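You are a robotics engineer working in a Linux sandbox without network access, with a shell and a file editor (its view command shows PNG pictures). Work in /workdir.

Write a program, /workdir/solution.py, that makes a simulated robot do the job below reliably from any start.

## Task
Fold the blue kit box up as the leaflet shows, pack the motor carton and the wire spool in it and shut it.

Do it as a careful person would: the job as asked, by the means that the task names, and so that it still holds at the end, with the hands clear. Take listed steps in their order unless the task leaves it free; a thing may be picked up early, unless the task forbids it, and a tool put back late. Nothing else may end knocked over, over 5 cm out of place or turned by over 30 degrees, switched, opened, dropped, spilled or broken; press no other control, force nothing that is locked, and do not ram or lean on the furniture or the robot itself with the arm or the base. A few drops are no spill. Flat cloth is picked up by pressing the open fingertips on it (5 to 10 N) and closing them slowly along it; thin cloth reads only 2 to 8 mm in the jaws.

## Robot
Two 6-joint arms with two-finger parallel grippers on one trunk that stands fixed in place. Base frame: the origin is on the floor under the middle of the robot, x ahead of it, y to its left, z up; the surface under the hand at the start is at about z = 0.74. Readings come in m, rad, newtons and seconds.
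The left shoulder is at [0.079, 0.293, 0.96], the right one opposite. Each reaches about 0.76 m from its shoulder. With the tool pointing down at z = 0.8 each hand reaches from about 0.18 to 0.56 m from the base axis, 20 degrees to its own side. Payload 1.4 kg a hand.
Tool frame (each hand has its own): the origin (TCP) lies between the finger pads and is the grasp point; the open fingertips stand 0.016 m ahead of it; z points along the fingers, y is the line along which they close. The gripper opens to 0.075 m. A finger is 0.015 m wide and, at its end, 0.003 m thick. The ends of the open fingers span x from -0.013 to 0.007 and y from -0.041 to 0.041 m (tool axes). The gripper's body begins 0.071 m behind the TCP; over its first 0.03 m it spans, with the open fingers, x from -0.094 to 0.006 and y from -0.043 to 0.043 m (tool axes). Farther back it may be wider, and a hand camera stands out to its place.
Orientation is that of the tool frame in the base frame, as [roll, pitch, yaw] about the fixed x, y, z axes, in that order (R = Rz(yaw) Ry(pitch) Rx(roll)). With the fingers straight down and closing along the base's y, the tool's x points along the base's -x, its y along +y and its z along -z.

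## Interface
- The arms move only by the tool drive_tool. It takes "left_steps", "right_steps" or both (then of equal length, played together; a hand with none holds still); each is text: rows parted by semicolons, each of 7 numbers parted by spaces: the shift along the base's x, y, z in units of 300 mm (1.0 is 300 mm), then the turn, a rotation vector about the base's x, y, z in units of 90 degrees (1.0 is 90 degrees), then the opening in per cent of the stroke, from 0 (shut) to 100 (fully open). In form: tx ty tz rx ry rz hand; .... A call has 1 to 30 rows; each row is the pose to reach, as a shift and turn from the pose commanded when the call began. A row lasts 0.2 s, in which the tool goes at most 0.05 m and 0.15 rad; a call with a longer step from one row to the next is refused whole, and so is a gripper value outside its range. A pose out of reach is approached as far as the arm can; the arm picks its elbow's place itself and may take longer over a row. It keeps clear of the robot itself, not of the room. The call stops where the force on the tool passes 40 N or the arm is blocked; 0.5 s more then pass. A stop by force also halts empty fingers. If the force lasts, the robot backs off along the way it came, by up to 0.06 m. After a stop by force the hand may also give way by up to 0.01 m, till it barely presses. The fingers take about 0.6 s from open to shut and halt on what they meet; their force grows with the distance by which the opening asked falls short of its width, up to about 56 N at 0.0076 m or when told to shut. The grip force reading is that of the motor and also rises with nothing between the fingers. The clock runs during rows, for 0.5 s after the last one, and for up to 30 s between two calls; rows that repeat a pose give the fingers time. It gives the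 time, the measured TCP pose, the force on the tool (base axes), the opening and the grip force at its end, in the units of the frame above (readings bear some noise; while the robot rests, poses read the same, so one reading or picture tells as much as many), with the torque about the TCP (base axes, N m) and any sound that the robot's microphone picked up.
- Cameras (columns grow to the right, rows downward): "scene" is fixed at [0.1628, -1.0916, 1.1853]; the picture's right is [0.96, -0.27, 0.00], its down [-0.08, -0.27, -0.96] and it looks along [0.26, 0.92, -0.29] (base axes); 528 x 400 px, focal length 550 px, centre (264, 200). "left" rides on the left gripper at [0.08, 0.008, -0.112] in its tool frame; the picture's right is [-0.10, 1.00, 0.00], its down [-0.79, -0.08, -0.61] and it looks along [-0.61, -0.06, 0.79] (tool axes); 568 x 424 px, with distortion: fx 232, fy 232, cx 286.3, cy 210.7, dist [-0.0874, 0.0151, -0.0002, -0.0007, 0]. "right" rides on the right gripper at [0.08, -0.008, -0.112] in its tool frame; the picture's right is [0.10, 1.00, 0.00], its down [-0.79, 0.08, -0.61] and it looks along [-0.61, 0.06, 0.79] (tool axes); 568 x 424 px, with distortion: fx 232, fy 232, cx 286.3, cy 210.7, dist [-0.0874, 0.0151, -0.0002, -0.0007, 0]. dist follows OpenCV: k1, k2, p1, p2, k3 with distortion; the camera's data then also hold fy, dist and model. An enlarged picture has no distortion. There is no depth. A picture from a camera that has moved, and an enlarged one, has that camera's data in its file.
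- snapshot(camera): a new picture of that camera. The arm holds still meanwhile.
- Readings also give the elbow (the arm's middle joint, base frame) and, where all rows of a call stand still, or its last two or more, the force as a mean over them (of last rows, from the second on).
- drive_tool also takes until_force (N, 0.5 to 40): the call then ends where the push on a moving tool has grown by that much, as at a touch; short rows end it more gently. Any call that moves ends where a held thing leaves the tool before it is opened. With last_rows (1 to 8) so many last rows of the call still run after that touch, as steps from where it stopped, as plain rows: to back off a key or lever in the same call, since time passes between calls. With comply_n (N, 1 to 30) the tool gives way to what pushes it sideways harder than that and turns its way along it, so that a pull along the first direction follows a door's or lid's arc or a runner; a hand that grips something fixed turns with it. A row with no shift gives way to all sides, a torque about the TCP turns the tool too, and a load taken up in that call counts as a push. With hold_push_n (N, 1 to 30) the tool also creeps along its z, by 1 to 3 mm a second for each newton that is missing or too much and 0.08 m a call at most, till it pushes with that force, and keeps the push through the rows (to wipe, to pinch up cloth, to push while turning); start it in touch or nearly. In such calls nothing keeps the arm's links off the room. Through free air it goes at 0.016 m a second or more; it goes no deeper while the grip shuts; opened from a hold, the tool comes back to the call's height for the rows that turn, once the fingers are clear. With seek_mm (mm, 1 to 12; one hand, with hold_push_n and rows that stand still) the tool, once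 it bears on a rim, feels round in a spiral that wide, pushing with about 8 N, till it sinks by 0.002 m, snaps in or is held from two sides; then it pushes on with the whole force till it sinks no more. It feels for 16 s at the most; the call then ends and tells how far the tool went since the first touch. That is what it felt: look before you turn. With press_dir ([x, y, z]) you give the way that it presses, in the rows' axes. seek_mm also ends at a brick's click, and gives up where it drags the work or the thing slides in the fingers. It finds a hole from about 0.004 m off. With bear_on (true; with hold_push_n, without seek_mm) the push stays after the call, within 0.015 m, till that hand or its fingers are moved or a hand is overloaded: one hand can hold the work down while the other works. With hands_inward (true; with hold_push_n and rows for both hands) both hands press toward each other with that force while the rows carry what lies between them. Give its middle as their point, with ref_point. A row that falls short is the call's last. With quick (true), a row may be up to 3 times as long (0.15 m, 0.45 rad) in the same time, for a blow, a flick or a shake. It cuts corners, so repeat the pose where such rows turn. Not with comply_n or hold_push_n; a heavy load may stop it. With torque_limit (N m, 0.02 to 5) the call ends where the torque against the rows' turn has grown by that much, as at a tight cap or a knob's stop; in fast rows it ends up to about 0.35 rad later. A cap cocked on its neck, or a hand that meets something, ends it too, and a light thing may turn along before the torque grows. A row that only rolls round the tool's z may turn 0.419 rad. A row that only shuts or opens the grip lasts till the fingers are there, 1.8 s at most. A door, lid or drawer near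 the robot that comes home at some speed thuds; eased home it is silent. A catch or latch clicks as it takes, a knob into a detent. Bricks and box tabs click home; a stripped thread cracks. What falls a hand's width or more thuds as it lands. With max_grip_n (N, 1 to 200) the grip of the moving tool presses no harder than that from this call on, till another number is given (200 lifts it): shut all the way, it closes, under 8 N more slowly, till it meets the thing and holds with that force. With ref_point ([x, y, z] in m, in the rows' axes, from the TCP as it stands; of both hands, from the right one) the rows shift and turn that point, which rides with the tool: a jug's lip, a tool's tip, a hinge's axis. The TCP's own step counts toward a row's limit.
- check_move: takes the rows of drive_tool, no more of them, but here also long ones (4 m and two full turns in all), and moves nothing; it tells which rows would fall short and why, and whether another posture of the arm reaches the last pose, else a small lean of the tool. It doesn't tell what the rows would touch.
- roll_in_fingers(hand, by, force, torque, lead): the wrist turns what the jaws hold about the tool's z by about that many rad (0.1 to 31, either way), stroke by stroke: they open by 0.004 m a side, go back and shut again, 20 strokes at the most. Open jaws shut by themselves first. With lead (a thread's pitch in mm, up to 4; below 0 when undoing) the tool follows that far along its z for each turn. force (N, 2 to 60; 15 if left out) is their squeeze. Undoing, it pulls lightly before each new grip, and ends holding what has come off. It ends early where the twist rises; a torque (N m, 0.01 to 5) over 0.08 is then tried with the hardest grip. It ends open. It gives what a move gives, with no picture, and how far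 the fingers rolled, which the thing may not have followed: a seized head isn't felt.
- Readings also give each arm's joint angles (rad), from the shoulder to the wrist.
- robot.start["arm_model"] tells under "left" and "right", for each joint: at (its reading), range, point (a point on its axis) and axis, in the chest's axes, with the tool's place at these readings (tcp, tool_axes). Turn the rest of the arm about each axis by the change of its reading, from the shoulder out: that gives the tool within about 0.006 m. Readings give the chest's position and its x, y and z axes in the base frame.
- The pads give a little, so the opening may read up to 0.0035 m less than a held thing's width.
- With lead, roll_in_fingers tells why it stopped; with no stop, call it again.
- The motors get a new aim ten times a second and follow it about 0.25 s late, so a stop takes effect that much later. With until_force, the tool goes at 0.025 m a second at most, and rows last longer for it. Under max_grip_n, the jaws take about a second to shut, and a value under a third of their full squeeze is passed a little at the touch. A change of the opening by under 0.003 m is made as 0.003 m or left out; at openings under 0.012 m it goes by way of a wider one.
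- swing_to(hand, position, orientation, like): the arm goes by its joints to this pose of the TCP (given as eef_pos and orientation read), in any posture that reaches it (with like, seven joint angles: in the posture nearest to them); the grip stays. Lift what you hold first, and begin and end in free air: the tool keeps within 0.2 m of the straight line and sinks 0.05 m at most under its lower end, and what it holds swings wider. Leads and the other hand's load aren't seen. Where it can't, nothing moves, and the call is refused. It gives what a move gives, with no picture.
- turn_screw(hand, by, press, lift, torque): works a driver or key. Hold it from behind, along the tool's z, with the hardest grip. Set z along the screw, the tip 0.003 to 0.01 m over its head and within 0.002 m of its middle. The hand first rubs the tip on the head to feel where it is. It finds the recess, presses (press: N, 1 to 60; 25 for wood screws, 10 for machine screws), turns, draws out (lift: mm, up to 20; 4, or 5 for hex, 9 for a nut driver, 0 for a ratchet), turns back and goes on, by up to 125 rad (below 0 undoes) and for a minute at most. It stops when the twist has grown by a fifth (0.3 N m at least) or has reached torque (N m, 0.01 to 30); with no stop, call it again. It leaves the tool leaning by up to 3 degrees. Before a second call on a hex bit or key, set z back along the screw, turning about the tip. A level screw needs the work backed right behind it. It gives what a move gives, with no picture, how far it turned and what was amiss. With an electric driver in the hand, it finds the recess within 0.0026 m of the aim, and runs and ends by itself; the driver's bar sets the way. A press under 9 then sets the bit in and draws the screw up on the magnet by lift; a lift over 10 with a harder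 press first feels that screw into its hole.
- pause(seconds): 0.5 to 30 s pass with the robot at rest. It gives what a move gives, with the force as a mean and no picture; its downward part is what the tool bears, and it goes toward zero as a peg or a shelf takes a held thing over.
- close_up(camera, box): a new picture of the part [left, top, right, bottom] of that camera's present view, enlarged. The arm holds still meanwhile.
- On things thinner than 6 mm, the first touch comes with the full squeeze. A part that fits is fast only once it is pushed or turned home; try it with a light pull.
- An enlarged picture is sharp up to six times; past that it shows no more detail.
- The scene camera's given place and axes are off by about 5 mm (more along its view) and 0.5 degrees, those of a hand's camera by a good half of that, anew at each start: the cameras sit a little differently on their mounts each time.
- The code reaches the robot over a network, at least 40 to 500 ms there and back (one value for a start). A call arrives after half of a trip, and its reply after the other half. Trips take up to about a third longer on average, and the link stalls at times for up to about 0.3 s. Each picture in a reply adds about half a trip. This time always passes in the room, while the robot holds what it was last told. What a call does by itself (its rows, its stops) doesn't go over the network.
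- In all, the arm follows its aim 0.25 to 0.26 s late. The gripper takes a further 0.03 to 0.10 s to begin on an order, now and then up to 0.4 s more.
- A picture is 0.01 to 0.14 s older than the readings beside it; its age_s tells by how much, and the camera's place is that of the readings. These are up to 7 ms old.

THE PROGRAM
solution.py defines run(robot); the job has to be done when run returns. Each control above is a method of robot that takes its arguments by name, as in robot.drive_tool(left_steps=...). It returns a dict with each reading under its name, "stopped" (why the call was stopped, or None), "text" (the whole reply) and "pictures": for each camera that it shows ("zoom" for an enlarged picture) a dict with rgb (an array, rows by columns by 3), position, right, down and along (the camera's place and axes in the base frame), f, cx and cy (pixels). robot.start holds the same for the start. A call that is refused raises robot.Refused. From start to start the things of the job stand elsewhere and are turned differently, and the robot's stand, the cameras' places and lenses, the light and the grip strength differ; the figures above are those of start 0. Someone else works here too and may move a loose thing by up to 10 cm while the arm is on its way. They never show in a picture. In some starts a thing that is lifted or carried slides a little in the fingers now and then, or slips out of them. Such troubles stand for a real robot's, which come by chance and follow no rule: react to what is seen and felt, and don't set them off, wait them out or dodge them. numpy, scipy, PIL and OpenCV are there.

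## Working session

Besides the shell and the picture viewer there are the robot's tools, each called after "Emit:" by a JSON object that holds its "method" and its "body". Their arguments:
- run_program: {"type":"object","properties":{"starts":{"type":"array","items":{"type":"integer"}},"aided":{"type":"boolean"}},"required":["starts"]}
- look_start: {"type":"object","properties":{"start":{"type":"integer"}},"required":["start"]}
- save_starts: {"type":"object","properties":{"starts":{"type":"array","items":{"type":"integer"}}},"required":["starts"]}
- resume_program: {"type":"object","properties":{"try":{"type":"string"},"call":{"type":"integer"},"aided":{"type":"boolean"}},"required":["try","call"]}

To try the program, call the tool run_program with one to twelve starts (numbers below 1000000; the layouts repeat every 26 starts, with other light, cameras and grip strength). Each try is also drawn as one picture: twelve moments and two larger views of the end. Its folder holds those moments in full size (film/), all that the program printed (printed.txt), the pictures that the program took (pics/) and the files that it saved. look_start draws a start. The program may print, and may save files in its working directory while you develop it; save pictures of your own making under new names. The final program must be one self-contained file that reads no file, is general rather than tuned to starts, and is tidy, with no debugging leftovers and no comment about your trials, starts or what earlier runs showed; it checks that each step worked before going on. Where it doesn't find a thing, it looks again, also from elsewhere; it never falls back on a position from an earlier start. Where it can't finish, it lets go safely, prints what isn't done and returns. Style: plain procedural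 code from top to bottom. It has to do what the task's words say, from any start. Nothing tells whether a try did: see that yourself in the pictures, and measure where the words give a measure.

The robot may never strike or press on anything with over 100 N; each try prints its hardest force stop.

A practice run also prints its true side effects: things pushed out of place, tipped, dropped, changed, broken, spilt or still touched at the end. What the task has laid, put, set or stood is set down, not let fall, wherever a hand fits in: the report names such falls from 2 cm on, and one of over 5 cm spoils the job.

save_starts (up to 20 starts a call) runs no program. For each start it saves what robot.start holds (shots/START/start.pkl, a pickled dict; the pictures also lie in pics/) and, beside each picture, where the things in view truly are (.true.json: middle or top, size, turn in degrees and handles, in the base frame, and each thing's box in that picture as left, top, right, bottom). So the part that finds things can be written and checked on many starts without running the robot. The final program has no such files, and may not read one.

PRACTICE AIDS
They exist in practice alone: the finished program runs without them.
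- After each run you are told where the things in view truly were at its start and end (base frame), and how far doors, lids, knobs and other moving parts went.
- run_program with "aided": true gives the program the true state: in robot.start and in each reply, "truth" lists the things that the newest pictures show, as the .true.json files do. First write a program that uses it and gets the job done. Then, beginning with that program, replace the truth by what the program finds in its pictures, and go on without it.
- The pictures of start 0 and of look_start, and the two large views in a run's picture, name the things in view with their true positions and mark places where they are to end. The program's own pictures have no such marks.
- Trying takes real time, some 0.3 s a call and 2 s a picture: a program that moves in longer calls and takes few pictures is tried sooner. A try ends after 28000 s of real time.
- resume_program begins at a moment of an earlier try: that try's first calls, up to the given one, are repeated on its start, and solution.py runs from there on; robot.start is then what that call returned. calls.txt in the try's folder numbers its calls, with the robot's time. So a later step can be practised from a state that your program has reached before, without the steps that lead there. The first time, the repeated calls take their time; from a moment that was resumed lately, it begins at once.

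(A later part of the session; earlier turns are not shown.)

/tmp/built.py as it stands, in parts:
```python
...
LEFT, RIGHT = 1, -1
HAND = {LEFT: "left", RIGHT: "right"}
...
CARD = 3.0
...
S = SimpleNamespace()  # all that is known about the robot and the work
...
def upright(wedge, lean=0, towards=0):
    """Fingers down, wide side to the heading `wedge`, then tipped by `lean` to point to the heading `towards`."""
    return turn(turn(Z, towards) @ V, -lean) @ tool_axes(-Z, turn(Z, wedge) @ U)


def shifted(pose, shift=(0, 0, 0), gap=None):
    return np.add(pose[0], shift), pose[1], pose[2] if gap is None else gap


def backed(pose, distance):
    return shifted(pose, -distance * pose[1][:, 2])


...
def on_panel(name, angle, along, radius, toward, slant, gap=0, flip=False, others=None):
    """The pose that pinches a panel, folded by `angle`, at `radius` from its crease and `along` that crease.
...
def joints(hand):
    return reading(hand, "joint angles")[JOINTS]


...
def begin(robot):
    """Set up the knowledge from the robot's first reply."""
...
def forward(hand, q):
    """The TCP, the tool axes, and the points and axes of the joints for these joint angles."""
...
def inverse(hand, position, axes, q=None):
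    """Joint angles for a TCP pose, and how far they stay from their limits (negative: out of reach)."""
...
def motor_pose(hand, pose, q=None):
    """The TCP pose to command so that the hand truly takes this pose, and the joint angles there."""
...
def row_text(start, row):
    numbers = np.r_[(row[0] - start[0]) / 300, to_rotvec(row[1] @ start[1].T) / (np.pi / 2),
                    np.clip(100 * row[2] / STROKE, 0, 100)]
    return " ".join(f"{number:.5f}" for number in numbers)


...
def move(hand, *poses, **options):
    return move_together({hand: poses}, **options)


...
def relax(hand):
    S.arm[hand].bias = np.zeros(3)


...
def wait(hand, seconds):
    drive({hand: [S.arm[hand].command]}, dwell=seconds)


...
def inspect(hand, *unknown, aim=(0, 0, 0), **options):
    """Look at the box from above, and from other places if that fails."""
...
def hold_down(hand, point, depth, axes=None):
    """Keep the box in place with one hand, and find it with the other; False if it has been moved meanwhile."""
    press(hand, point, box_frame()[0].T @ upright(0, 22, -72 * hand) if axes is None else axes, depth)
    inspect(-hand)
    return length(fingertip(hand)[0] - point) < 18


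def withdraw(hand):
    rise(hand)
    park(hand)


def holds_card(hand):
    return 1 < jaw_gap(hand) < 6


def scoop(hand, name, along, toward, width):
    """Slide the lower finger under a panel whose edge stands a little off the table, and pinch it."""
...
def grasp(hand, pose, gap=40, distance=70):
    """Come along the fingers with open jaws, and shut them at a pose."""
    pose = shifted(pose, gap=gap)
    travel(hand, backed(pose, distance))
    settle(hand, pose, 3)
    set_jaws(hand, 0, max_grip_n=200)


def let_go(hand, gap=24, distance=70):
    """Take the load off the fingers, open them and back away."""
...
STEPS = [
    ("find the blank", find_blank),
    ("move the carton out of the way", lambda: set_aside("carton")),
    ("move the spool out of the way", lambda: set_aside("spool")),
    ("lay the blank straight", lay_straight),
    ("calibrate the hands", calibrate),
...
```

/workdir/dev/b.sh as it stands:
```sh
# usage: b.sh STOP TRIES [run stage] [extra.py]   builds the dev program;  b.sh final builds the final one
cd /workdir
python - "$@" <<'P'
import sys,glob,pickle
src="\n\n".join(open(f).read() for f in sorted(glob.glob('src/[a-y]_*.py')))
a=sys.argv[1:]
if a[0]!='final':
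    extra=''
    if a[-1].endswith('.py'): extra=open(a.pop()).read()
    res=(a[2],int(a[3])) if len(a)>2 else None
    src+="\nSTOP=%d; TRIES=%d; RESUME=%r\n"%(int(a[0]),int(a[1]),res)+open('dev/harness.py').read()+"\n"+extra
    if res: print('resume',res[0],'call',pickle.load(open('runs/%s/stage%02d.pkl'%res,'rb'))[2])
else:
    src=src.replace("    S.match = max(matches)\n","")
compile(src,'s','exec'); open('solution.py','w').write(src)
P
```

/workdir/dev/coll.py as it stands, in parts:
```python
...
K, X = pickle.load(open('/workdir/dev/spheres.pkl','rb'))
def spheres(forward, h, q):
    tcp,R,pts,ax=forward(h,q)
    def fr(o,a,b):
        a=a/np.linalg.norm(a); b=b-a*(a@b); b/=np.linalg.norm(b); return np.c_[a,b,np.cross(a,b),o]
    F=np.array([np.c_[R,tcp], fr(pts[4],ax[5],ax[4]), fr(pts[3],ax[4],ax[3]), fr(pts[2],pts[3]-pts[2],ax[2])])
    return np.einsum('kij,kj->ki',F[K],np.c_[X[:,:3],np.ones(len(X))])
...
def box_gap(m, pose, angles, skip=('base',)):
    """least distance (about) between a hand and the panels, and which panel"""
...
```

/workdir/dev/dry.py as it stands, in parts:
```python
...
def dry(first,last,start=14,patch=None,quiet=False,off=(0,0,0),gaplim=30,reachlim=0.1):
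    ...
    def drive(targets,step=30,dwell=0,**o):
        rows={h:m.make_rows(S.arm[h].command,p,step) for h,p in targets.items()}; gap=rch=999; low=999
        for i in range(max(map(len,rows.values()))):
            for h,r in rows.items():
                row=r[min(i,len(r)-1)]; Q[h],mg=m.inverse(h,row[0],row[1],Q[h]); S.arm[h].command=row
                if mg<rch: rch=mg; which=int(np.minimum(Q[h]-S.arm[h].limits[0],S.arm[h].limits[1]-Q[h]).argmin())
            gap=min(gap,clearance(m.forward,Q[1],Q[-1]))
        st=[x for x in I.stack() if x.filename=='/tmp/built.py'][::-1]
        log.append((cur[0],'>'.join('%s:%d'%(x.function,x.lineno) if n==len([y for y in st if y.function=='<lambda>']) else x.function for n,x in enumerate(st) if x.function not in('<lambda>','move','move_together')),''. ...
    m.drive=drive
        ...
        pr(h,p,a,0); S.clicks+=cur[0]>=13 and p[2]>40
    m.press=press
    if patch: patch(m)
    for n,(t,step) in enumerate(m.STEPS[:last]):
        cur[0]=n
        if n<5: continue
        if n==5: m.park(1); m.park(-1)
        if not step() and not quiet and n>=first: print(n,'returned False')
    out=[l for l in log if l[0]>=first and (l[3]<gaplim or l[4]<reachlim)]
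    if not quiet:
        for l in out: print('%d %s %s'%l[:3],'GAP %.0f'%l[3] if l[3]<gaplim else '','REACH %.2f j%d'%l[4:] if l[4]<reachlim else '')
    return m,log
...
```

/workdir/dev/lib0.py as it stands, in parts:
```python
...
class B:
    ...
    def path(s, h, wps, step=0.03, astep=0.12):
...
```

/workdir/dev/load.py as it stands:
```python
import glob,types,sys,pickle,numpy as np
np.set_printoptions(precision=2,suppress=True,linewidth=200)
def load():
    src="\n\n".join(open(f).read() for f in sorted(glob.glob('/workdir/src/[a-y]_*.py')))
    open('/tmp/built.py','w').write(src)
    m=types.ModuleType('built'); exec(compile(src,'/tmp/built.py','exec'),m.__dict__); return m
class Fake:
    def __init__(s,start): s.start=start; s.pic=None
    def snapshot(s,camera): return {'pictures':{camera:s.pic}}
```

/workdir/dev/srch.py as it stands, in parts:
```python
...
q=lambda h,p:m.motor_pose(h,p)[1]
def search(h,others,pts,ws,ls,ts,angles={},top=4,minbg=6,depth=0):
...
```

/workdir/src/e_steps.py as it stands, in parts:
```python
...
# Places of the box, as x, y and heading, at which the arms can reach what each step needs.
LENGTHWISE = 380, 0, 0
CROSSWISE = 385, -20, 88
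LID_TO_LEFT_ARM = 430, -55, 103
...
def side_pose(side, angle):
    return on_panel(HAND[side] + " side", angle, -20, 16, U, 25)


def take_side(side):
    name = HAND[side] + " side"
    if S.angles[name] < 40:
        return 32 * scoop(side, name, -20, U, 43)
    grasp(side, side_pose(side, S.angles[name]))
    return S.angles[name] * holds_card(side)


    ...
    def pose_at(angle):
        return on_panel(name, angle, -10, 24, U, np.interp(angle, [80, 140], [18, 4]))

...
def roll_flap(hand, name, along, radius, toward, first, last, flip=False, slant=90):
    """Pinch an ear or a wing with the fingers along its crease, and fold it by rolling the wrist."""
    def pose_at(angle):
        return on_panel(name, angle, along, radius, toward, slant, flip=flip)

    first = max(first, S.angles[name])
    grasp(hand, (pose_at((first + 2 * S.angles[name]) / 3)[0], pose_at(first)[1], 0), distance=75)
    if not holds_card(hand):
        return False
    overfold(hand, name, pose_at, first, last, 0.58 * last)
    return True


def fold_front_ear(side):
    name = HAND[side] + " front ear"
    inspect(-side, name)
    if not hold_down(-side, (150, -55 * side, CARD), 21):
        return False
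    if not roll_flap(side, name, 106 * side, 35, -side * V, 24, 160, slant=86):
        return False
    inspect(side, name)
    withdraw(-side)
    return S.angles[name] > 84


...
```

```bash
cd /workdir; cat > dev/lg.sh <<'P'
# lg.sh [run-glob] [from-stage] [to-stage]
d=$(ls -d /workdir/runs/${1:-*}* | tail -1); sed -n "/#### stage ${2:-[0-9]*} /,/#### stage ${3:-99} /p" $d/log.txt | grep -v '^  File\|^    [a-zr~^]\|^      \|^Traceback' | sed 's/  */ /g; s/box(\(-\?[01],\)\{3\}t0)//' | cut -c1-170
P
sh dev/lg.sh
```

```text
#### stage 9 fold the left front ear in call 194 time 318.1 real 0
 195 r travel -61 -89 106 > -59 -87 106  
LOOK 196 r 187/0.87 ok [375.1 -14.2 -3.6] err [-0.3 0.3 0.2] feL -10/-10 beL -3/-10 cpu0.4
 197 r travel 150 -55 78 > 150 -55 82  
 198 r 150 -55 12 > 152 -55 19 F-2,-1,0 g0  
 199 r 150 -55 -2 > 150 -55 4 b-2,-0,0 F0,-0,1 g0  
 200 r 150 -55 -10 > 150 -55 3 b-2,0,0 F-2,-2,3 g0  
 201 r 150 -55 -18 > 150 -55 2 b-2,1,0 F-3,-4,5 g0  
 202 l travel -71 80 106 > -70 79 109  
LOOK 203 l 188/0.94 ok [376.2 -14.1 -3.7] err [0.7 0.5 0.1] beL -3/-10 cpu0.2
 204 l travel -113 87 96 > -113 86 96  
 205 l -108 86 21 > -112 88 23 F-1,1,2 g40  feL=-7 sL=69 bk=-2 
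 206 l -108 86 21 > -110 88 18 b3,-2,-1 F-2,1,0 g40  sL=72 
 207 l -108 86 21 > -108 86 20 b5,-3,1 F-2,1,0 g40  feL=-5 sL=74 
 208 l jaws 0 > 2.0 box(1,7,-0,t0) feL=24 sL=87
 210 l -41 75 21 > -38 73 21 b5,-3,1 F2,-1,1 g2 box(1,2,2,t0) feL=158 sL=88 bk=0 
 211 l -72 52 22 > -69 50 22 b5,-3,1 F3,-4,-1 g2 box(2,3,1,t0) feL=93 
 212 l -69 50 22 > -70 51 22 F-1,1,1 g2 box(2,3,1,t0) 
 213 l jaws 24 > 24.0 box(2,3,1,t0) sL=87
 214 l -68 48 92 > -70 50 86 F1,-0,-2 g24 box(2,3,1,t0) 
 215 l travel -71 80 106 > -71 79 103 box(2,3,1,t0) 
LOOK 216 l 205/0.83 ok [378.8 -11.6 -2.5] err [ 0.3 -0.1 0.2] feL 89/92 sL 81/87 beL -3/-10 cpu0.4
 217 r 149 -56 85 > 147 -55 82 F-0,-1,-0 g0  
 218 r travel -36 -290 150 > -36 -290 150  
#### stage 10 fold the right front ear in call 218 time 364.7 real 30
 219 l travel -70 82 106 > -70 82 103  
LOOK 220 l 232/0.82 ok [378.6 -11.6 -2.5] err [0.1 0. 0.2] feR -5/-4 beR -7/-4 sL 80/87 beL -3/-10 cpu0.4
 221 l travel 150 55 78 > 148 56 78  
 222 l 150 55 12 > 154 54 16 F-7,3,1 g0  
 223 l 150 55 -2 > 150 55 5 b-5,1,0 F2,-0,2 g0  
 224 l 150 55 -10 > 149 54 4 b-4,1,0 F3,1,4 g0  
 225 l 150 55 -18 > 149 54 3 b-3,2,0 F-7,4,7 g0  
 226 r travel -62 -88 106 > -58 -87 109  
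LOOK 227 r 163/0.82 ok [378.4 -11.5 -2.7] err [-0.1 0. 0.1] beR -7/-4 beL -3/-10 cpu0.2
 228 r travel -113 -95 96 > -112 -94 97  
 ! 229 right hand out of reach, approached as far as the arm can: row 2 (row 2: the arm would meet the robot's body; short by 0.014 m and 0.0 rad)
 229 r -108 -86 21 > -110 -90 62 F-0,-2,2 g40  CUT 
 ! 230 right hand out of reach, approached as far as the arm can: row 1 (row 1: the arm would meet the robot's body; short by 0.021 m and 0.0 rad)
 230 r -108 -86 21 > -110 -90 62 b1,2,-20 F-1,0,2 g40  CUT 
 ! 231 right hand out of reach, approached as far as the arm can: row 1 (row 1: the arm would meet the robot's body; short by 0.019 m and 0.0 rad)
 231 r -108 -86 21 > -110 -90 62 b1,2,-20 F-1,-0,0 g40  CUT 
 ! 232 right hand out of reach, approached as far as the arm can: row 1 (row 1: the arm would meet the robot's body; short by 0.021 m and 0.0 rad)
 232 r -108 -86 21 > -110 -90 62 b1,2,-20 F-1,-1,1 g40  CUT 
 233 r jaws 0 > 0.0  
 234 l 149 54 85 > 146 54 77 F6,-1,-0 g0  
 235 l travel -63 309 150 > -61 306 148  
 236 r -111 -91 85 > -113 -94 82 F-0,-0,-2 g0  
 237 r travel -35 -290 150 > -36 -292 150  
#### again 10 call 237
<run_path>.Unfinished: dev limit

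#### end 10 call 237 time 397.5 real 48
```

```bash
cd /workdir; cat > dev/x_body.py <<'P'
def run(robot):
    begin(robot); rng = np.random.default_rng(3); data = []
    for i in range(300):
        h = (LEFT, RIGHT)[i % 2]
        while True:
            far = np.array([340, h * rng.uniform(-50, 200), rng.uniform(745, 800)]); p = far - [200, 0, 0]
            R = upright(rng.uniform(-180, 180), rng.uniform(0, 30), rng.uniform(-180, 180))
            if min(inverse(h, x, R)[1] for x in (far - [130, 0, 0], far, far - [60, 0, 0])) > 0.05: break
        q0 = joints(h); q1 = inverse(h, far + [30, 0, 40], R)[0]
        rows = [(*forward(h, q0 + (q1 - q0) * t)[:2], 0) for t in (0.33, 0.66, 1)] + [(far, R, 0), (p, R, 0)]
        o = S.arm[-h].command; away = [(o[0] + [0, -h * 330, 0], o[1], 0)] * 5
        rep = robot.check_move(**{HAND[h] + '_steps': ';'.join(row_text(S.arm[h].command, r) for r in rows), HAND[-h] + '_steps': ';'.join(row_text(o, r) for r in away)})
        data.append((h, p, R, rep['text']))
    pickle.dump(data, open('coll.pkl', 'wb')); print(len(data))
P
sh dev/b.sh 1 1 dev/x_body.py
```

```text
(no output)
```

Emit:
{"method": "run_program", "body": {"starts": [14]}}

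```text
start 14: the program ran to its end; ended at 80 s after 300 calls; force stops 0; side effects: none; picture: runs/065_start14/film.png
truly, at the start (base frame, m): blue kit box middle [0.386, -0.01, 0.741], turned -99.0 degrees; motor carton middle [0.458, 0.267, 0.754], turned 42.0 degrees; blue kit box inside top [0.388, -0.01, 0.743], turned -99.0 degrees; wire spool middle [0.478, -0.206, 0.753], turned -111.0 degrees; blue kit box left front ear middle [0.304, 0.112, 0.741], turned to -0.0 degrees (shut 90.0, open 0.0); blue kit box left side middle [0.403, 0.097, 0.741], turned to 0.0 degrees (shut 90.0, open 0.0); blue kit box left back ear middle [0.499, 0.081, 0.741], turned to 0.0 degrees (shut 90.0, open 0.0); blue kit box front wall middle [0.289, 0.005, 0.741], turned to -0.0 degrees (shut 90.0, open 0.0); blue kit box wall top middle [0.264, 0.009, 0.741], turned to -0.0 degrees (shut 90.0, open 0.0); blue kit box inner wall middle [0.24, 0.013, 0.741], turned to -0.0 degrees (shut 90.0, open 0.0); blue kit box back wall middle [0.483, -0.026, 0.741], turned to -0.0 degrees (shut 90.0, open 0.0); blue kit box left lid wing middle [0.593, 0.056, 0.741], turned to 0.0 degrees (shut 90.0, open 0.0); blue kit box right front ear middle [0.27, -0.101, 0.741], turned to -0.0 degrees (shut 90.0, open 0.0); blue kit box right side middle [0.369, -0.117, 0.741], turned to 0.0 degrees (shut 90.0, open 0.0); blue kit box lid middle [0.575, -0.04, 0.741], turned to 0.0 degrees (shut 90.0, open 0.0); blue kit box right back ear middle [0.465, -0.132, 0.741], turned to 0.0 degrees (shut 90.0, open 0.0)
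truly, at the end (base frame, m): blue kit box middle [0.386, -0.01, 0.741], turned -99.0 degrees; motor carton middle [0.458, 0.267, 0.754], turned 42.0 degrees; blue kit box inside top [0.388, -0.01, 0.743], turned -99.0 degrees; wire spool middle [0.478, -0.206, 0.753], turned -111.0 degrees; blue kit box left front ear middle [0.304, 0.112, 0.741], turned to -0.0 degrees (shut 90.0, open 0.0); blue kit box left side middle [0.403, 0.097, 0.741], turned to 0.0 degrees (shut 90.0, open 0.0); blue kit box left back ear middle [0.499, 0.081, 0.741], turned to 0.0 degrees (shut 90.0, open 0.0); blue kit box front wall middle [0.289, 0.005, 0.741], turned to -0.0 degrees (shut 90.0, open 0.0); blue kit box wall top middle [0.264, 0.009, 0.741], turned to -0.0 degrees (shut 90.0, open 0.0); blue kit box inner wall middle [0.24, 0.013, 0.741], turned to -0.0 degrees (shut 90.0, open 0.0); blue kit box back wall middle [0.483, -0.026, 0.741], turned to -0.0 degrees (shut 90.0, open 0.0); blue kit box left lid wing middle [0.593, 0.056, 0.741], turned to 0.0 degrees (shut 90.0, open 0.0); blue kit box right front ear middle [0.27, -0.101, 0.741], turned to -0.0 degrees (shut 90.0, open 0.0); blue kit box right side middle [0.369, -0.117, 0.741], turned to 0.0 degrees (shut 90.0, open 0.0); blue kit box lid middle [0.575, -0.04, 0.741], turned to 0.0 degrees (shut 90.0, open 0.0); blue kit box right back ear middle [0.465, -0.132, 0.741], turned to 0.0 degrees (shut 90.0, open 0.0)
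truly, parts that move: blue kit box left front ear turns from 90 (shut) to 0 (open) degrees: -0 at the start, -0 to -0 on the way, -0 at the end; blue kit box left side turns from 90 (shut) to 0 (open) degrees: 0 at the start, 0 to 0 on the way, 0 at the end; blue kit box left back ear turns from 90 (shut) to 0 (open) degrees: 0 at the start, 0 to 0 on the way, 0 at the end; blue kit box front wall turns from 90 (shut) to 0 (open) degrees: -0 at the start, -0 to -0 on the way, -0 at the end; blue kit box wall top turns from 90 (shut) to 0 (open) degrees: -0 at the start, -0 to -0 on the way, -0 at the end; blue kit box inner wall turns from 90 (shut) to 0 (open) degrees: -0 at the start, -0 to -0 on the way, -0 at the end; blue kit box back wall turns from 90 (shut) to 0 (open) degrees: -0 at the start, -0 to -0 on the way, -0 at the end; blue kit box left lid wing turns from 90 (shut) to 0 (open) degrees: 0 at the start, 0 to 0 on the way, 0 at the end
300
```

```bash
cd /workdir; cat > /tmp/t.py <<'P'
import sys,re,collections; sys.path.insert(0,'dev')
from dry import *
m=load(); m.begin(Fake(pickle.load(open('shots/14/start.pkl','rb'))))
D=pickle.load(open('runs/065_start14/coll.pkl','rb')); out=[]
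for h,p,R,t in D:
    g=re.match(r"\w+ hand would fall short: row 5 \(row 5: the arm would meet the robot's body; short by ([\d.]+) m and ([\d.]+) rad",t)
    if not g or float(g[2])>0.01: continue
    x=p+[float(g[1])*1e3,0,0]; q=m.inverse(h,x,R)[0]; s=spheres(m.forward,h,q); s=np.r_[s[:24],[x+R@[0,0,16]]]; r=np.r_[X[:24,3],5]
    out.append((s,r,h,q))
print(len(out))
for z0 in (780,790,800,810,820,830,840,860,880,900):
  best=[]
  for x0 in range(120,200,4):
    e=[(np.hypot(np.maximum(s[:,0]-x0,0),np.maximum(s[:,2]-z0,0))+np.minimum(np.maximum(s[:,0]-x0,s[:,2]-z0),0)-r).min() for s,r,h,q in out]
    best.append((np.median(np.abs(e)),x0,np.percentile(e,[5,25,75,95]).round(0)))
  print(z0,min(best,key=lambda b:b[0]))
P
python /tmp/t.py
```

```text
300
780 (np.float64(18.607684394200295), 196, array([-27.,  -9.,  28.,  55.]))
790 (np.float64(18.47378038397867), 196, array([-33., -14.,  23.,  48.]))
800 (np.float64(16.775215067553233), 172, array([-17.,  -4.,  31.,  47.]))
810 (np.float64(14.236248844134092), 172, array([-18.,  -8.,  26.,  40.]))
820 (np.float64(11.86433088239249), 168, array([-14.,  -6.,  22.,  33.]))
830 (np.float64(10.37061462984514), 168, array([-15.,  -7.,  17.,  29.]))
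840 (np.float64(8.472730211022556), 164, array([-11.,  -3.,  14.,  25.]))
860 (np.float64(5.4139548883004025), 160, array([-9., -1., 11., 23.]))
880 (np.float64(6.432365743984601), 160, array([-20.,  -6.,   6.,  19.]))
900 (np.float64(8.15199303739513), 156, array([-33.,  -9.,   7.,  21.]))
```

```bash
cd /workdir; cat >> dev/coll.py <<'P'
def body_gap(forward,h,q):
    s=spheres(forward,h,q)[:24]; a,b=s[:,0]-168,s[:,2]-868
    return (np.hypot(np.maximum(a,0),np.maximum(b,0))+np.minimum(np.maximum(a,b),0)-X[:24,3]).min()
P
python - <<'P'
p='/workdir/dev/dry.py'; s=open(p).read()
s=s.replace("                if mg<rch:","                low=min(low,body_gap(m.forward,h,Q[h]))\n                if mg<rch:")
s=s.replace("gap,rch,which))","gap,rch,which,low))").replace("l[4]<reachlim)]","l[4]<reachlim or l[6]<25)]").replace("%l[4:] if l[4]<reachlim else '')","%l[4:6] if l[4]<reachlim else '','BODY %.0f'%l[6] if l[6]<25 else '')")
open(p,'w').write(s)
P
python dev/dry.py 5 25 | uniq
```

```text
5 fold_right_side:1037>take_side>scoop r   BODY 15
5 fold_right_side:1046>overfold>let_go r   BODY 18
6 fold_left_side:1058>take_side>scoop l   BODY 20
6 fold_left_side:1058>take_side>scoop l   BODY 24
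6 fold_left_side:1058>take_side>scoop>settle l   BODY 9
6 fold_left_side:1058>take_side>scoop l   BODY 0
6 fold_left_side:1062>overfold l   BODY 2
8 square_side:1077>grasp>settle r GAP 22  
8 square_side:1077>grasp>set_jaws r GAP 27  
9 fold_front_ear:1103>roll_flap>grasp>travel l   BODY 25
9 fold_front_ear:1103>roll_flap>grasp>settle l   BODY -17
9 fold_front_ear:1103>roll_flap>grasp>set_jaws l   BODY -16
9 fold_front_ear:1103>roll_flap>overfold l   BODY -11
10 fold_front_ear:1103>roll_flap>grasp>settle r   BODY -17
10 fold_front_ear:1103>roll_flap>grasp>set_jaws r   BODY -17
10 fold_front_ear:1103>roll_flap>overfold r   BODY -11
13 lock_front_wall:1187 l   BODY 7
13 lock_front_wall:1188>travel l GAP 28  BODY 15
13 lock_front_wall:1190>press>travel l   BODY 24
13 lock_front_wall:1190>press l GAP 28  BODY 22
13 lock_front_wall:1190>press l GAP 28  BODY 15
13 lock_front_wall:1196>rise l GAP 28  BODY 19
13 lock_front_wall:1197 l   BODY 4
17 fold_wing:1250>roll_flap>grasp>travel l  REACH -0.16 j5 
17 fold_wing:1250>roll_flap>grasp>settle l  REACH 0.04 j5 BODY 12
17 fold_wing:1250>roll_flap>grasp>set_jaws l   BODY 12
18 fold_wing:1250>roll_flap>overfold l  REACH 0.04 j5 
19 fold_lid_flap:1268 l  REACH 0.01 j3 
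24 shut_lid:1330 l GAP 19  
```

```bash
cd /workdir; python - <<'P'
p='src/e_steps.py'; s=open(p).read()
s=s.replace('angle, -20, 16, U, 25)','angle, 5, 16, U, 22)').replace('scoop(side, name, -20, U, 43)','scoop(side, name, 5, U, 43)')
s=s.replace('slant=86','slant=104').replace('CROSSWISE = 385, -20, 88','CROSSWISE = 405, -20, 88').replace('LENGTHWISE = 380, 0, 0','LENGTHWISE = 385, 0, 0')
open(p,'w').write(s)
P
python dev/dry.py 5 25 | uniq;  python - <<'P'
import json,glob
for k in range(26):
    t=json.load(open(glob.glob('/workdir/shots/%d/pics/*scene*.true.json'%k)[0]))
    if k==0: print(type(t), [x['name'] for x in (t if isinstance(t,list) else t['things'])])
P
```

```text
8 square_side:1077>grasp>settle r GAP 20  
8 square_side:1077>grasp>set_jaws r GAP 26  
9 fold_front_ear:1103>roll_flap>grasp>travel l  REACH 0.00 j5 
9 fold_front_ear:1103>roll_flap>grasp>settle l  REACH 0.02 j5 BODY 12
9 fold_front_ear:1103>roll_flap>grasp>set_jaws l  REACH 0.07 j5 BODY 12
9 fold_front_ear:1103>roll_flap>overfold l   BODY 15
10 fold_front_ear:1103>roll_flap>grasp>travel r  REACH -0.00 j5 
10 fold_front_ear:1103>roll_flap>grasp>settle r  REACH 0.02 j5 BODY 14
10 fold_front_ear:1103>roll_flap>grasp>set_jaws r  REACH 0.07 j5 BODY 14
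10 fold_front_ear:1103>roll_flap>overfold r   BODY 18
13 lock_front_wall:1187 l   BODY 19
13 lock_front_wall:1188>travel l GAP 9  BODY 24
13 lock_front_wall:1190>press>travel l GAP 14  
13 lock_front_wall:1190>press l GAP 28  
13 lock_front_wall:1196>rise l GAP 28  
13 lock_front_wall:1197 l   BODY 19
15 fold_back_ear:1211>roll_flap>grasp>travel l  REACH 0.06 j3 
15 fold_back_ear:1211>roll_flap>overfold>let_go l  REACH 0.08 j3 
17 fold_wing:1250>roll_flap>grasp>travel l  REACH -0.16 j5 
17 fold_wing:1250>roll_flap>grasp>settle l  REACH 0.04 j5 BODY 12
17 fold_wing:1250>roll_flap>grasp>set_jaws l   BODY 12
18 fold_wing:1250>roll_flap>overfold l  REACH 0.04 j5 
19 fold_lid_flap:1268 l  REACH 0.01 j3 
24 shut_lid:1330 l GAP 19  
<class 'dict'> ['blue kit box', 'motor carton', 'blue kit box inside', 'wire spool', 'blue kit box right front ear', 'blue kit box left side', 'blue kit box left back ear', 'blue kit box right side', 'blue kit box front wall', 'blue kit box wall top', 'blue kit box inner wall', 'blue kit box left front ear', 'blue kit box back wall', 'blue kit box left lid wing', 'blue kit box right back ear', 'blue kit box lid']
```

```bash
cd /workdir; cat > /tmp/t.py <<'P'
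import sys; sys.path.insert(0,'dev')
from srch import *
m,log=dry(5,9,quiet=True); S=m.S; import srch; srch.m=m
for sl in (80,90):
  path=[m.backed(m.on_panel('left front ear',a,106,41,-V,sl,flip=True),b) for a in (-10,30,60,93,120,140,162) for b in (0,70)]
  print([(round(m.inverse(-1,*m.motor_pose(-1,p)[0][:2])[1],2),round(body_gap(m.forward,-1,q(-1,p)))) for p in path])
  print([round(box_gap(m,m.on_panel('left front ear',a,106,41,-V,sl,gap=3,flip=True),{'left front ear':a},('base','left front ear'))[0]) for a in (0,90,120,140,150,162)])
  search(1,path,[(150,55,3),(150,70,3),(180,70,3),(150,105,3)],(0,30,-30,-60),(22,30,40),(-30,-60,-90))
print([round(box_gap(m,m.on_panel('left front ear',a,106,35,-V,86,gap=3),{'left front ear':a},('base','left front ear'))[0]) for a in (0,90,120,140,150,162)])
P
python /tmp/t.py | sed 's/np.float64//g' | tail -14
```

```text
[405. -20.  88.]
[((0.6), 5), ((0.38), 60), ((0.77), 17), ((0.57), 67), ((0.81), 61), ((0.62), 85), ((0.75), 88), ((0.55), 106), ((0.63), 76), ((0.42), 101), ((0.52), 75), ((0.29), 104), ((0.18), 83), ((0.12), 113)]
[15, 13, 7, 4, 1, -2]
(150, 55, 3) [(-10, 30, 40, -90, (0.74), 10), (-17, 0, 40, -90, (0.67), 19), (-22, 30, 30, -90, (0.61), 10), (-25, 30, 22, -60, (0.92), 10)]
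(150, 70, 3) [(-3, 30, 40, -90, (0.72), 13), (-8, 0, 40, -60, (1.06), 7), (-10, 0, 40, -90, (0.67), 19), (-14, 30, 30, -90, (0.61), 12)]
(180, 70, 3) [(2, 30, 40, -60, (0.99), 30), (-4, 0, 40, -60, (1.0), 33), (-13, 30, 30, -60, (0.94), 30), (-14, -30, 40, -60, (1.03), 24)]
(150, 105, 3) [(15, 30, 40, -90, (0.67), 24), (12, 30, 30, -60, (1.08), 23), (11, 0, 40, -60, (1.02), 17), (7, 0, 40, -90, (0.63), 19)]
[((0.5), 27), ((0.27), 81), ((0.49), 38), ((0.26), 90), ((0.49), 77), ((0.26), 97), ((0.49), 87), ((0.26), 97), ((0.5), 67), ((0.27), 80), ((0.5), 63), ((0.27), 77), ((0.25), 68), ((0.25), 83)]
[8, 5, 2, 0, -2, -2]
(150, 55, 3) [(-7, 30, 40, -90, (0.74), 10), (-13, 30, 22, -60, (0.92), 10), (-13, 0, 30, -60, (1.03), 10), (-15, 0, 40, -90, (0.67), 19)]
(150, 70, 3) [(1, 30, 40, -90, (0.72), 13), (0, 0, 40, -60, (1.06), 7), (-4, 0, 30, -60, (1.04), 10), (-8, 0, 40, -90, (0.67), 19)]
(180, 70, 3) [(18, 30, 40, -60, (0.99), 30), (9, 0, 40, -60, (1.0), 33), (3, 30, 30, -60, (0.94), 30), (-2, -30, 40, -60, (1.03), 24)]
(150, 105, 3) [(19, 30, 40, -90, (0.67), 24), (19, 0, 40, -60, (1.02), 17), (18, 30, 40, -60, (1.01), 23), (18, 30, 30, -60, (1.08), 23)]
[27, 25, 15, 8, 5, 0]
```

```bash
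cd /workdir; python - <<'P'
p='src/e_steps.py'; s=open(p).read()
s=s.replace('''    grasp(hand, (pose_at((first + 2 * S.angles[name]) / 3)[0], pose_at(first)[1], 0), distance=75)''','''    grasp(hand, (pose_at(S.angles[name])[0], pose_at(first)[1], 0), 40 + (first - S.angles[name]) / 2.5, 75)''')
s=s.replace('-side * V, 24, 160, slant=104','-side * V, 36, 160, slant=100')
open(p,'w').write(s)
P
python dev/dry.py 9 11 | uniq; sh dev/b.sh 14 1 060_start14 9
```

```text
9 fold_front_ear:1103>roll_flap>grasp>settle l   BODY 4
9 fold_front_ear:1103>roll_flap>grasp>set_jaws l   BODY 4
9 fold_front_ear:1103>roll_flap>overfold l   BODY 15
10 fold_front_ear:1103>roll_flap>grasp>settle r   BODY 8
10 fold_front_ear:1103>roll_flap>grasp>set_jaws r   BODY 8
10 fold_front_ear:1103>roll_flap>overfold r   BODY 19
resume 060_start14 call 194
```

Emit:
{"method": "resume_program", "body": {"try": "060_start14", "call": 194, "aided": true}}

```text
start 14: the program ran to its end; ended at 577 s after 143 calls; force stops 0; side effects: kit box front is still touched; kit box roll is still touched; kit box inner is still touched; picture: runs/066_start14/film.png
truly, at the start (base frame, m): blue kit box middle [0.386, -0.01, 0.741], turned -99.0 degrees; motor carton middle [0.458, 0.267, 0.754], turned 42.0 degrees; blue kit box inside top [0.388, -0.01, 0.743], turned -99.0 degrees; wire spool middle [0.478, -0.206, 0.753], turned -111.0 degrees; blue kit box left front ear middle [0.304, 0.112, 0.741], turned to -0.0 degrees (shut 90.0, open 0.0); blue kit box left side middle [0.403, 0.097, 0.741], turned to 0.0 degrees (shut 90.0, open 0.0); blue kit box left back ear middle [0.499, 0.081, 0.741], turned to 0.0 degrees (shut 90.0, open 0.0); blue kit box front wall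 middle [0.289, 0.005, 0.741], turned to -0.0 degrees (shut 90.0, open 0.0); blue kit box wall top middle [0.264, 0.009, 0.741], turned to -0.0 degrees (shut 90.0, open 0.0); blue kit box inner wall middle [0.24, 0.013, 0.741], turned to -0.0 degrees (shut 90.0, open 0.0); blue kit box back wall middle [0.483, -0.026, 0.741], turned to -0.0 degrees (shut 90.0, open 0.0); blue kit box left lid wing middle [0.593, 0.056, 0.741], turned to 0.0 degrees (shut 90.0, open 0.0); blue kit box right front ear middle [0.27, -0.101, 0.741], turned to -0.0 degrees (shut 90.0, open 0.0); blue kit box right side middle [0.369, -0.117, 0.741], turned to 0.0 degrees (shut 90.0, open 0.0); blue kit box lid middle [0.575, -0.04, 0.741], turned to 0.0 degrees (shut 90.0, open 0.0); blue kit box right back ear middle [0.465, -0.132, 0.741], turned to 0.0 degrees (shut 90.0, open 0.0)
truly, at the end (base frame, m): blue kit box middle [0.323, -0.014, 0.881], turned -32.0 degrees; blue kit box inside top [0.323, -0.012, 0.883], turned -32.0 degrees; wire spool middle [0.451, -0.372, 0.753], turned -133.0 degrees; blue kit box inner wall middle [0.28, -0.073, 0.914], turned to 130.0 degrees (shut 90.0, open 0.0); blue kit box wall top middle [0.27, -0.089, 0.915], turned to -7.9 degrees (shut 90.0, open 0.0); blue kit box front wall middle [0.277, -0.083, 0.892], turned to 77.5 degrees (shut 90.0, open 0.0); blue kit box right side middle [0.391, -0.06, 0.915], turned to 89.7 degrees (shut 90.0, open 0.0); blue kit box left lid wing middle [0.342, 0.203, 0.883], turned to 0.7 degrees (shut 90.0, open 0.0); blue kit box left side middle [0.247, 0.031, 0.891], turned to 89.7 degrees (shut 90.0, open 0.0); blue kit box lid flap middle [0.47, 0.223, 0.9], turned to 0.4 degrees (shut 90.0, open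 0.0); blue kit box right back ear middle [0.443, 0.021, 0.926], turned to -3.8 degrees (shut 90.0, open 0.0); blue kit box back wall middle [0.374, 0.069, 0.892], turned to -2.7 degrees (shut 90.0, open 0.0); blue kit box lid middle [0.423, 0.148, 0.896], turned to -2.1 degrees (shut 90.0, open 0.0); blue kit box left back ear middle [0.286, 0.118, 0.9], turned to -28.7 degrees (shut 90.0, open 0.0); blue kit box right lid wing middle [0.507, 0.098, 0.91], turned to 0.5 degrees (shut 90.0, open 0.0); duster middle [0.692, 0.5, 0.76], its own corners [[0.741, 0.528, 0.746], [0.785, 0.455, 0.741], [0.693, 0.526, 0.78], [0.64, 0.577, 0.741]], 20% lying open
truly, parts that move: blue kit box left front ear turns from 90 (shut) to 0 (open) degrees: -0 at the start, -10.3 to 156.2 on the way, 88.7 at the end; blue kit box left side turns from 90 (shut) to 0 (open) degrees: 0 at the start, 0 to 90.7 on the way, 89.7 at the end; blue kit box left back ear turns from 90 (shut) to 0 (open) degrees: 0 at the start, -28.7 to 0 on the way, -28.7 at the end; blue kit box front wall turns from 90 (shut) to 0 (open) degrees: -0 at the start, -0 to 90.7 on the way, 77.5 at the end; blue kit box wall top turns from 90 (shut) to 0 (open) degrees: -0 at the start, -7.9 to 57.8 on the way, -7.9 at the end; blue kit box inner wall turns from 90 (shut) to 0 (open) degrees: -0 at the start, -0 to 138.5 on the way, 130 at the end; blue kit box back wall turns from 90 (shut) to 0 (open) degrees: -0 at the start, -4.4 to 1.4 on the way, -2.7 at the end; blue kit box left lid wing turns from 90 (shut) to 0 (open) degrees: 0 at the start, 0 to 1.3 on the way, 0.7 at the end
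stage 13 Unfinished('the box is not to be seen')
FAILED stage 13 roll the front wall over and lock it call 337
end 13 calls 337 retries []
```

```bash
cd /workdir; sh dev/lg.sh | grep -v "travel\|^ [0-9]* . 150 "
```

```text
#### stage 9 fold the left front ear in call 194 time 318.1 real 0
LOOK 196 r 184/0.85 ok [375.2 -14.3 -3.6] err [-0.3 0.2 0.1] feL -9/-10 beL -3/-10 cpu0.4
LOOK 203 l 190/0.95 ok [375.5 -14.7 -3.7] err [ 0. -1.1 0.1] beL -3/-10 cpu0.2
 205 l -108 93 21 > -107 93 21 F-1,2,1 g58  
 206 l jaws 0 > 2.0 box(-3,14,-2,t0) feL=38 sL=84
 208 l -41 75 21 > -47 74 21 F-1,0,1 g2 box(-2,2,3,t1) feL=156 sL=86 bk=-2 lid=2 
 209 l -72 52 22 > -74 55 23 F2,-3,1 g2 box(-0,5,2,t0) feL=92 bk=-0 lid=0 
 210 l -74 55 23 > -74 55 23 F1,-0,2 g2 box(-0,5,2,t0) 
 211 l jaws 24 > 24.0 box(-0,5,2,t0) 
 212 l -74 69 91 > -75 69 89 F3,-3,-1 g24 box(-0,5,2,t0) 
LOOK 214 l 204/0.86 ok [375.7 -10. -1.6] err [ 0.2 -0.5 0.1] feL 88/91 sL 81/86 beL -3/-10 cpu0.4
 215 r 153 -60 85 > 152 -61 81 F-1,-2,-2 g0  
#### stage 10 fold the right front ear in call 216 time 362.9 real 29
LOOK 218 l 229/0.91 ok [375.5 -9.1 -1.5] err [-0. 0.5 0.2] feR -5/-4 beR -7/-4 sL 81/86 beL -3/-10 cpu0.4
LOOK 225 r 169/0.85 ok [377.7 -12.3 -2.1] err [ 0.2 -0.7 -0.3] beR -7/-4 beL -3/-10 cpu0.2
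 227 r -108 -92 20 > -109 -92 23 F-0,-0,2 g56  
 228 r jaws 0 > 2.0 box(-2,-8,1,t0) feR=36 sR=77
 230 r -41 -78 23 > -45 -75 26 F0,-1,-1 g2 box(-3,-0,-2,t1) feR=158 sR=80 bk=-2 lid=2 
 231 r -72 -55 26 > -72 -56 29 F1,2,3 g2 box(-1,-2,-1,t0) feR=93 bk=-0 lid=0 
 232 r -72 -56 29 > -73 -55 30 F-0,-0,0 g2 box(-1,-2,-1,t0) 
 233 r jaws 24 > 24.0 box(-1,-2,-1,t0) 
 234 r -72 -77 96 > -74 -79 95 F-1,2,-2 g24 box(-1,-2,-1,t0) 
LOOK 236 r 258/0.94 ok [376.3 -15. -3.3] err [-0.1 -0.4 -0.5] feR 91/92 beR -7/-4 cpu0.5
 237 l 152 58 85 > 149 58 79 F-7,1,-1 g0  
#### stage 11 turn the box call 238 time 406.7 real 58
LOOK 240 r 267/0.89 ok [376.3 -15.1 -3.3] err [-0.2 -0.5 -0.5] fr 1/0 beR -7/-4 cpu0.6
 242 r -10 -90 17 > -12 -91 20 F-2,-3,2 g40  
 243 r -10 -90 17 > -10 -90 16 b2,1,-2 F-1,-2,-0 g40  
 244 r jaws 0 > 2.0  sR=77
 245 r 115 -27 41 > 107 -27 46 F3,2,3 g2 box(21,-9,89,t26) feR=91 sR=92 fr=23 top=3 
 246 r -25 -85 41 > -26 -84 46 b1,-7,0 F-0,2,3 g2 box(-7,2,-2,t26) 
 247 r -10 -85 17 > -11 -91 22 b1,-7,0 F-5,6,1 g2 box(-0,-5,0,t2) fr=10 top=1 
 248 r -11 -91 22 > -10 -92 24 F-4,6,1 g2 box(1,-5,0,t2) 
 249 r jaws 40 > 40.0 box(1,-6,0,t0) sR=85
 250 r -25 -86 90 > -25 -84 88 F1,-1,-1 g40 box(1,-6,0,t0) 
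LOOK 252 r 402/0.87 ok [410.8 -18.9 87.7] err [-0.7 0.7 -0.6] fr 8/9 cpu0.6
#### stage 12 fold the front wall up call 252 time 431.0 real 75
LOOK 254 l 418/0.90 ok [410.7 -20.2 87.6] err [-0.8 -0.7 -0.7] fr 9/9 in 0/1 feL 95/90 cpu0.7
 256 l 55 0 12 > 54 -2 11 F0,2,2 g0  
 257 l 55 0 -5 > 51 -5 5 b1,2,0 F1,-0,2 g0  
 258 l 55 0 -17 > 49 -5 4 b5,7,0 F1,1,6 g0  
 259 l 55 0 -30 > 50 -5 3 b12,12,0 F0,0,8 g0  
LOOK 261 r 319/0.83 ok [411.9 -21.1 87.6] err [ 0.4 0.5 -0.7] sR 88/85 beR -7/-4 cpu0.2
 263 r -180 10 40 > -182 8 44 F-1,-1,2 g45  
 264 r -174 10 20 > -175 8 24 F-1,-0,3 g45  
 265 r -174 10 26 > -174 10 26 F0,-0,-1 g45  
 266 r -131 10 25 > -134 8 28 F-2,0,2 g45  fr=11 
 267 r -131 10 25 > -134 8 25 b3,2,0 F-3,1,-2 g45  fr=10 
 268 r -131 10 25 > -134 8 24 b6,4,0 F-3,-2,-1 g45  
 269 r -131 10 25 > -128 11 23 b8,6,0 F-0,-0,-1 g45  in=2 
 270 r -138 10 9 > -133 10 16 F1,1,1 g2  top=9 in=10 
 271 r -52 10 64 > -67 14 63 F-3,-1,-1 g2 box(0,1,-1,t1) fr=91 in=8 
 272 r -108 10 57 > -104 15 54 F2,-1,-0 g2 box(0,1,-1,t1) fr=58 top=4 in=5 
 273 l 52 -4 85 > 52 0 84 F-0,-0,-2 g0 box(0,1,-1,t1) 
 275 r -110 10 3 > -112 7 26 F-1,1,6 g2 box(1,2,4,t0) fr=24 top=10 in=116 feL=97 sL=91 
 276 r -100 10 46 > -99 12 48 F-4,1,1 g2 box(5,2,2,t1) fr=43 top=3 in=77 feL=91 sL=87 
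 277 r -99 12 48 > -100 12 48 F-0,0,-1 g2 box(5,3,2,t1) 
 278 r jaws 24 > 24.0 box(5,3,2,t0) fr=42 top=1 in=65
 279 r -63 41 101 > -66 40 99 F-2,2,-1 g24 box(6,4,1,t0) 
LOOK 281 r 405/0.88 ok [408.4 -13.8 88.6] err [-0.1 0.8 0.3] fr 40/42 top 10/1 in 59/65 cpu0.5
#### stage 13 roll the front wall over and lock it call 281 time 483.5 real 113
LOOK 283 l 375/0.89 ok [407.8 -15.2 88.6] err [-0.7 -0.6 0.3] fr 38/42 top 9/1 in 93/65 beR -8/-4 feL 96/91 cpu0.8
 285 l 55 0 12 > 52 1 13 F1,-0,1 g0  
 286 l 55 0 -5 > 52 0 4 b3,-1,0 F2,4,6 g0  
 287 l 55 0 -17 > 50 -5 3 b7,-1,0 F1,3,5 g0  
 288 l 55 0 -30 > 50 -5 2 b12,5,0 F2,1,8 g0  
LOOK 290 r 259/0.77 ok [408. -14.1 88.7] err [-0.5 0.5 0.4] top 11/1 in 93/65 cpu0.2
 292 r -131 -35 53 > -135 -38 57 F-0,-5,-1 g54  
 293 r -107 -35 49 > -109 -37 55 F-1,1,2 g54  fr=47 in=72 
 294 r -107 -35 49 > -105 -37 51 b2,2,-5 F-1,-1,1 g54  in=78 
 295 r -107 -35 49 > -105 -36 48 b-0,3,-8 F-1,-3,1 g54  top=3 in=81 
 296 r -79 -35 43 > -79 -35 43 b-0,3,-8 F-1,2,2 g54  fr=66 in=86 
 297 r -60 -35 33 > -62 -35 32 b-0,3,-8 F-1,1,2 g54  fr=80 top=5 in=94 
 298 r -60 -35 29 > -61 -35 27 b-0,3,-8 F-2,2,3 g50  in=102 
 299 r -60 -35 27 > -62 -35 25 b-0,3,-8 F-1,-4,-0 g43  feR=90 sR=87 top=8 in=112 feL=88 
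 ! 300 stopped in row 1 (right hand): the held thing left the tool; the commanded pose is now the measured one
 301 r -61 -35 24 > -62 -36 22 b-0,3,-8 F-1,-0,1 g39  fr=83 in=117 CUT 
 ! 302 stopped in row 1 (right hand): the held thing left the tool; the commanded pose is now the measured one
 303 r -63 -35 22 > -63 -36 21 b-0,3,-8 F-1,-1,0 g33  sR=89 fr=85 in=124 sL=89 CUT 
 304 r -65 -35 19 > -64 -36 19 b-0,3,-8 F-1,3,3 g29  fr=87 in=131 
 305 r -67 -35 17 > -65 -36 17 b-0,3,-8 F-2,1,3 g24  fr=90 in=138 
 ! 306 stopped in row 2 (right hand): the held thing left the tool; the commanded pose is now the measured one
 307 r -70 -35 15 > -69 -36 15 b-0,3,-8 F-0,0,-0 g16  top=31 in=131 feL=90 CUT 
 308 r -72 -35 14 > -70 -36 14 b-0,3,-8 F-1,2,3 g12  top=44 in=127 
 309 r jaws 0 > 8.1  sR=90 top=56 in=123 sL=90
 310 r -72 -36 6 > -72 -37 14 F-0,0,3 g10  in=121 
 311 l 49 -11 85 > 52 -10 78 F1,4,2 g0  
 312 l 10 140 120 > 14 140 114 F-1,-1,1 g0  
LOOK 314 l 113/0.69 114/0.70 ok [409.5 -14.2 88.7] err [ 1. -0.6 -0.5] top 69/56 in 109/121 cpu0.3
 316 l -73 62 56 > -69 63 52 F4,1,2 g0  GAP 14
 317 l -73 62 36 > -82 58 47 b-5,-1,0 F3,1,2 g0  GAP 19
 318 l -73 62 20 > -82 56 44 b5,4,0 F-6,-3,4 g0  
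 319 l -73 62 2 > -81 57 43 b15,10,0 F-3,-0,8 g0  
 320 l -73 62 2 > -81 57 44 b17,11,0 F-4,-1,7 g0  
 321 r jaws 0 > 9.5  
 322 l -73 62 -11 > -81 56 43 b17,11,0 F-1,1,12 g0  
 323 r jaws 0 > 9.5  
 324 l -73 62 -23 > -81 56 42 b17,11,0 F1,2,14 g0  top=58 
 325 r jaws 0 > 9.3  
 326 l -81 56 85 > -74 58 76 F2,2,0 g0 box(2,-1,-0,t0) 
 327 l 10 140 120 > 13 143 114 F-3,-2,-0 g0 box(2,-1,-0,t0) 
 329 r -71 -36 13 > -70 -35 14 F-0,0,0 g9 box(2,-1,-0,t0) 
 330 r jaws 40 > 38.5 box(-7,-0,1,t0) fr=83 top=33 in=102
 331 r -72 -35 98 > -74 -35 93 F-3,6,-0 g41 box(-16,-6,-0,t13) fr=75 top=11 in=112 feL=88 
LOOK 333 r 15/0.05? 36/0.12? FAILED [409.5 -14.2 88.7] err [90. 21.4 2.5] fr 91/77 top 82/-4 in 98/126 cpu0.4
LOOK 335 r 1/0.00? 31/0.09? FAILED [409.5 -14.2 88.7] err [110. 95.4 -42.5] fr 91/77 top 82/-5 in 98/128 bk -0/-4 lid 1/-3 cpu0.5
LOOK 337 r 7/0.02? 9/0.03? FAILED [409.5 -14.2 88.7] err [86. -0.6 30.5] fr 91/78 top 82/-8 in 98/130 beL -10/-29 cpu0.5
<run_path>.Unfinished: the box is not to be seen

#### end 13 call 337 time 576.5 real 178
```

```bash
cd /workdir; cat > dev/x1.py <<'P'
def crease_front_wall():
    def pose_at(front, top):
        return on_panel("inner", 8, 10, 14, -V, 25, others={"front": front, "top": top - 8})

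    inspect(LEFT, "front")
    if not hold_down(LEFT, (55, 0, CARD), 33, upright(-80, 45, -165)):
        return False
    scoop(RIGHT, "inner", 10, -V, 44.5)
    if not holds_card(RIGHT):
        return False
    relax(RIGHT)
    move(RIGHT, *(shifted(pose_at(angle, 14), angle / 10 * U) for angle in (30, 50, 70, 88)))
    move(RIGHT, shifted(pose_at(90, 16), (8, 0, -12)))
    withdraw(LEFT)
    for top in (25, 35, 45, 58):
        move(RIGHT, shifted(pose_at(90, top), (8, 0, -14)))
    wait(RIGHT, 3)
    for front in (70, 50, 35, 22):
        move(RIGHT, shifted(pose_at(front, 148 - front), (0, 0, -10)))
    wait(RIGHT, 3)
    move(RIGHT, *(shifted(pose_at(front, top), -4 * Z) for front, top in ((30, 100), (40, 85), (45, 75))))
    let_go(RIGHT)
    S.angles.update(front=48, top=65, inner=3)
    inspect(RIGHT, "front", "top")
    return S.angles["front"] > 36 and S.angles["top"] + S.angles["inner"] > 50
STEPS[12] = ("x", crease_front_wall)
P
sh dev/b.sh 13 1 066_start14 12 dev/x1.py
```

```text
resume 066_start14 call 252
```

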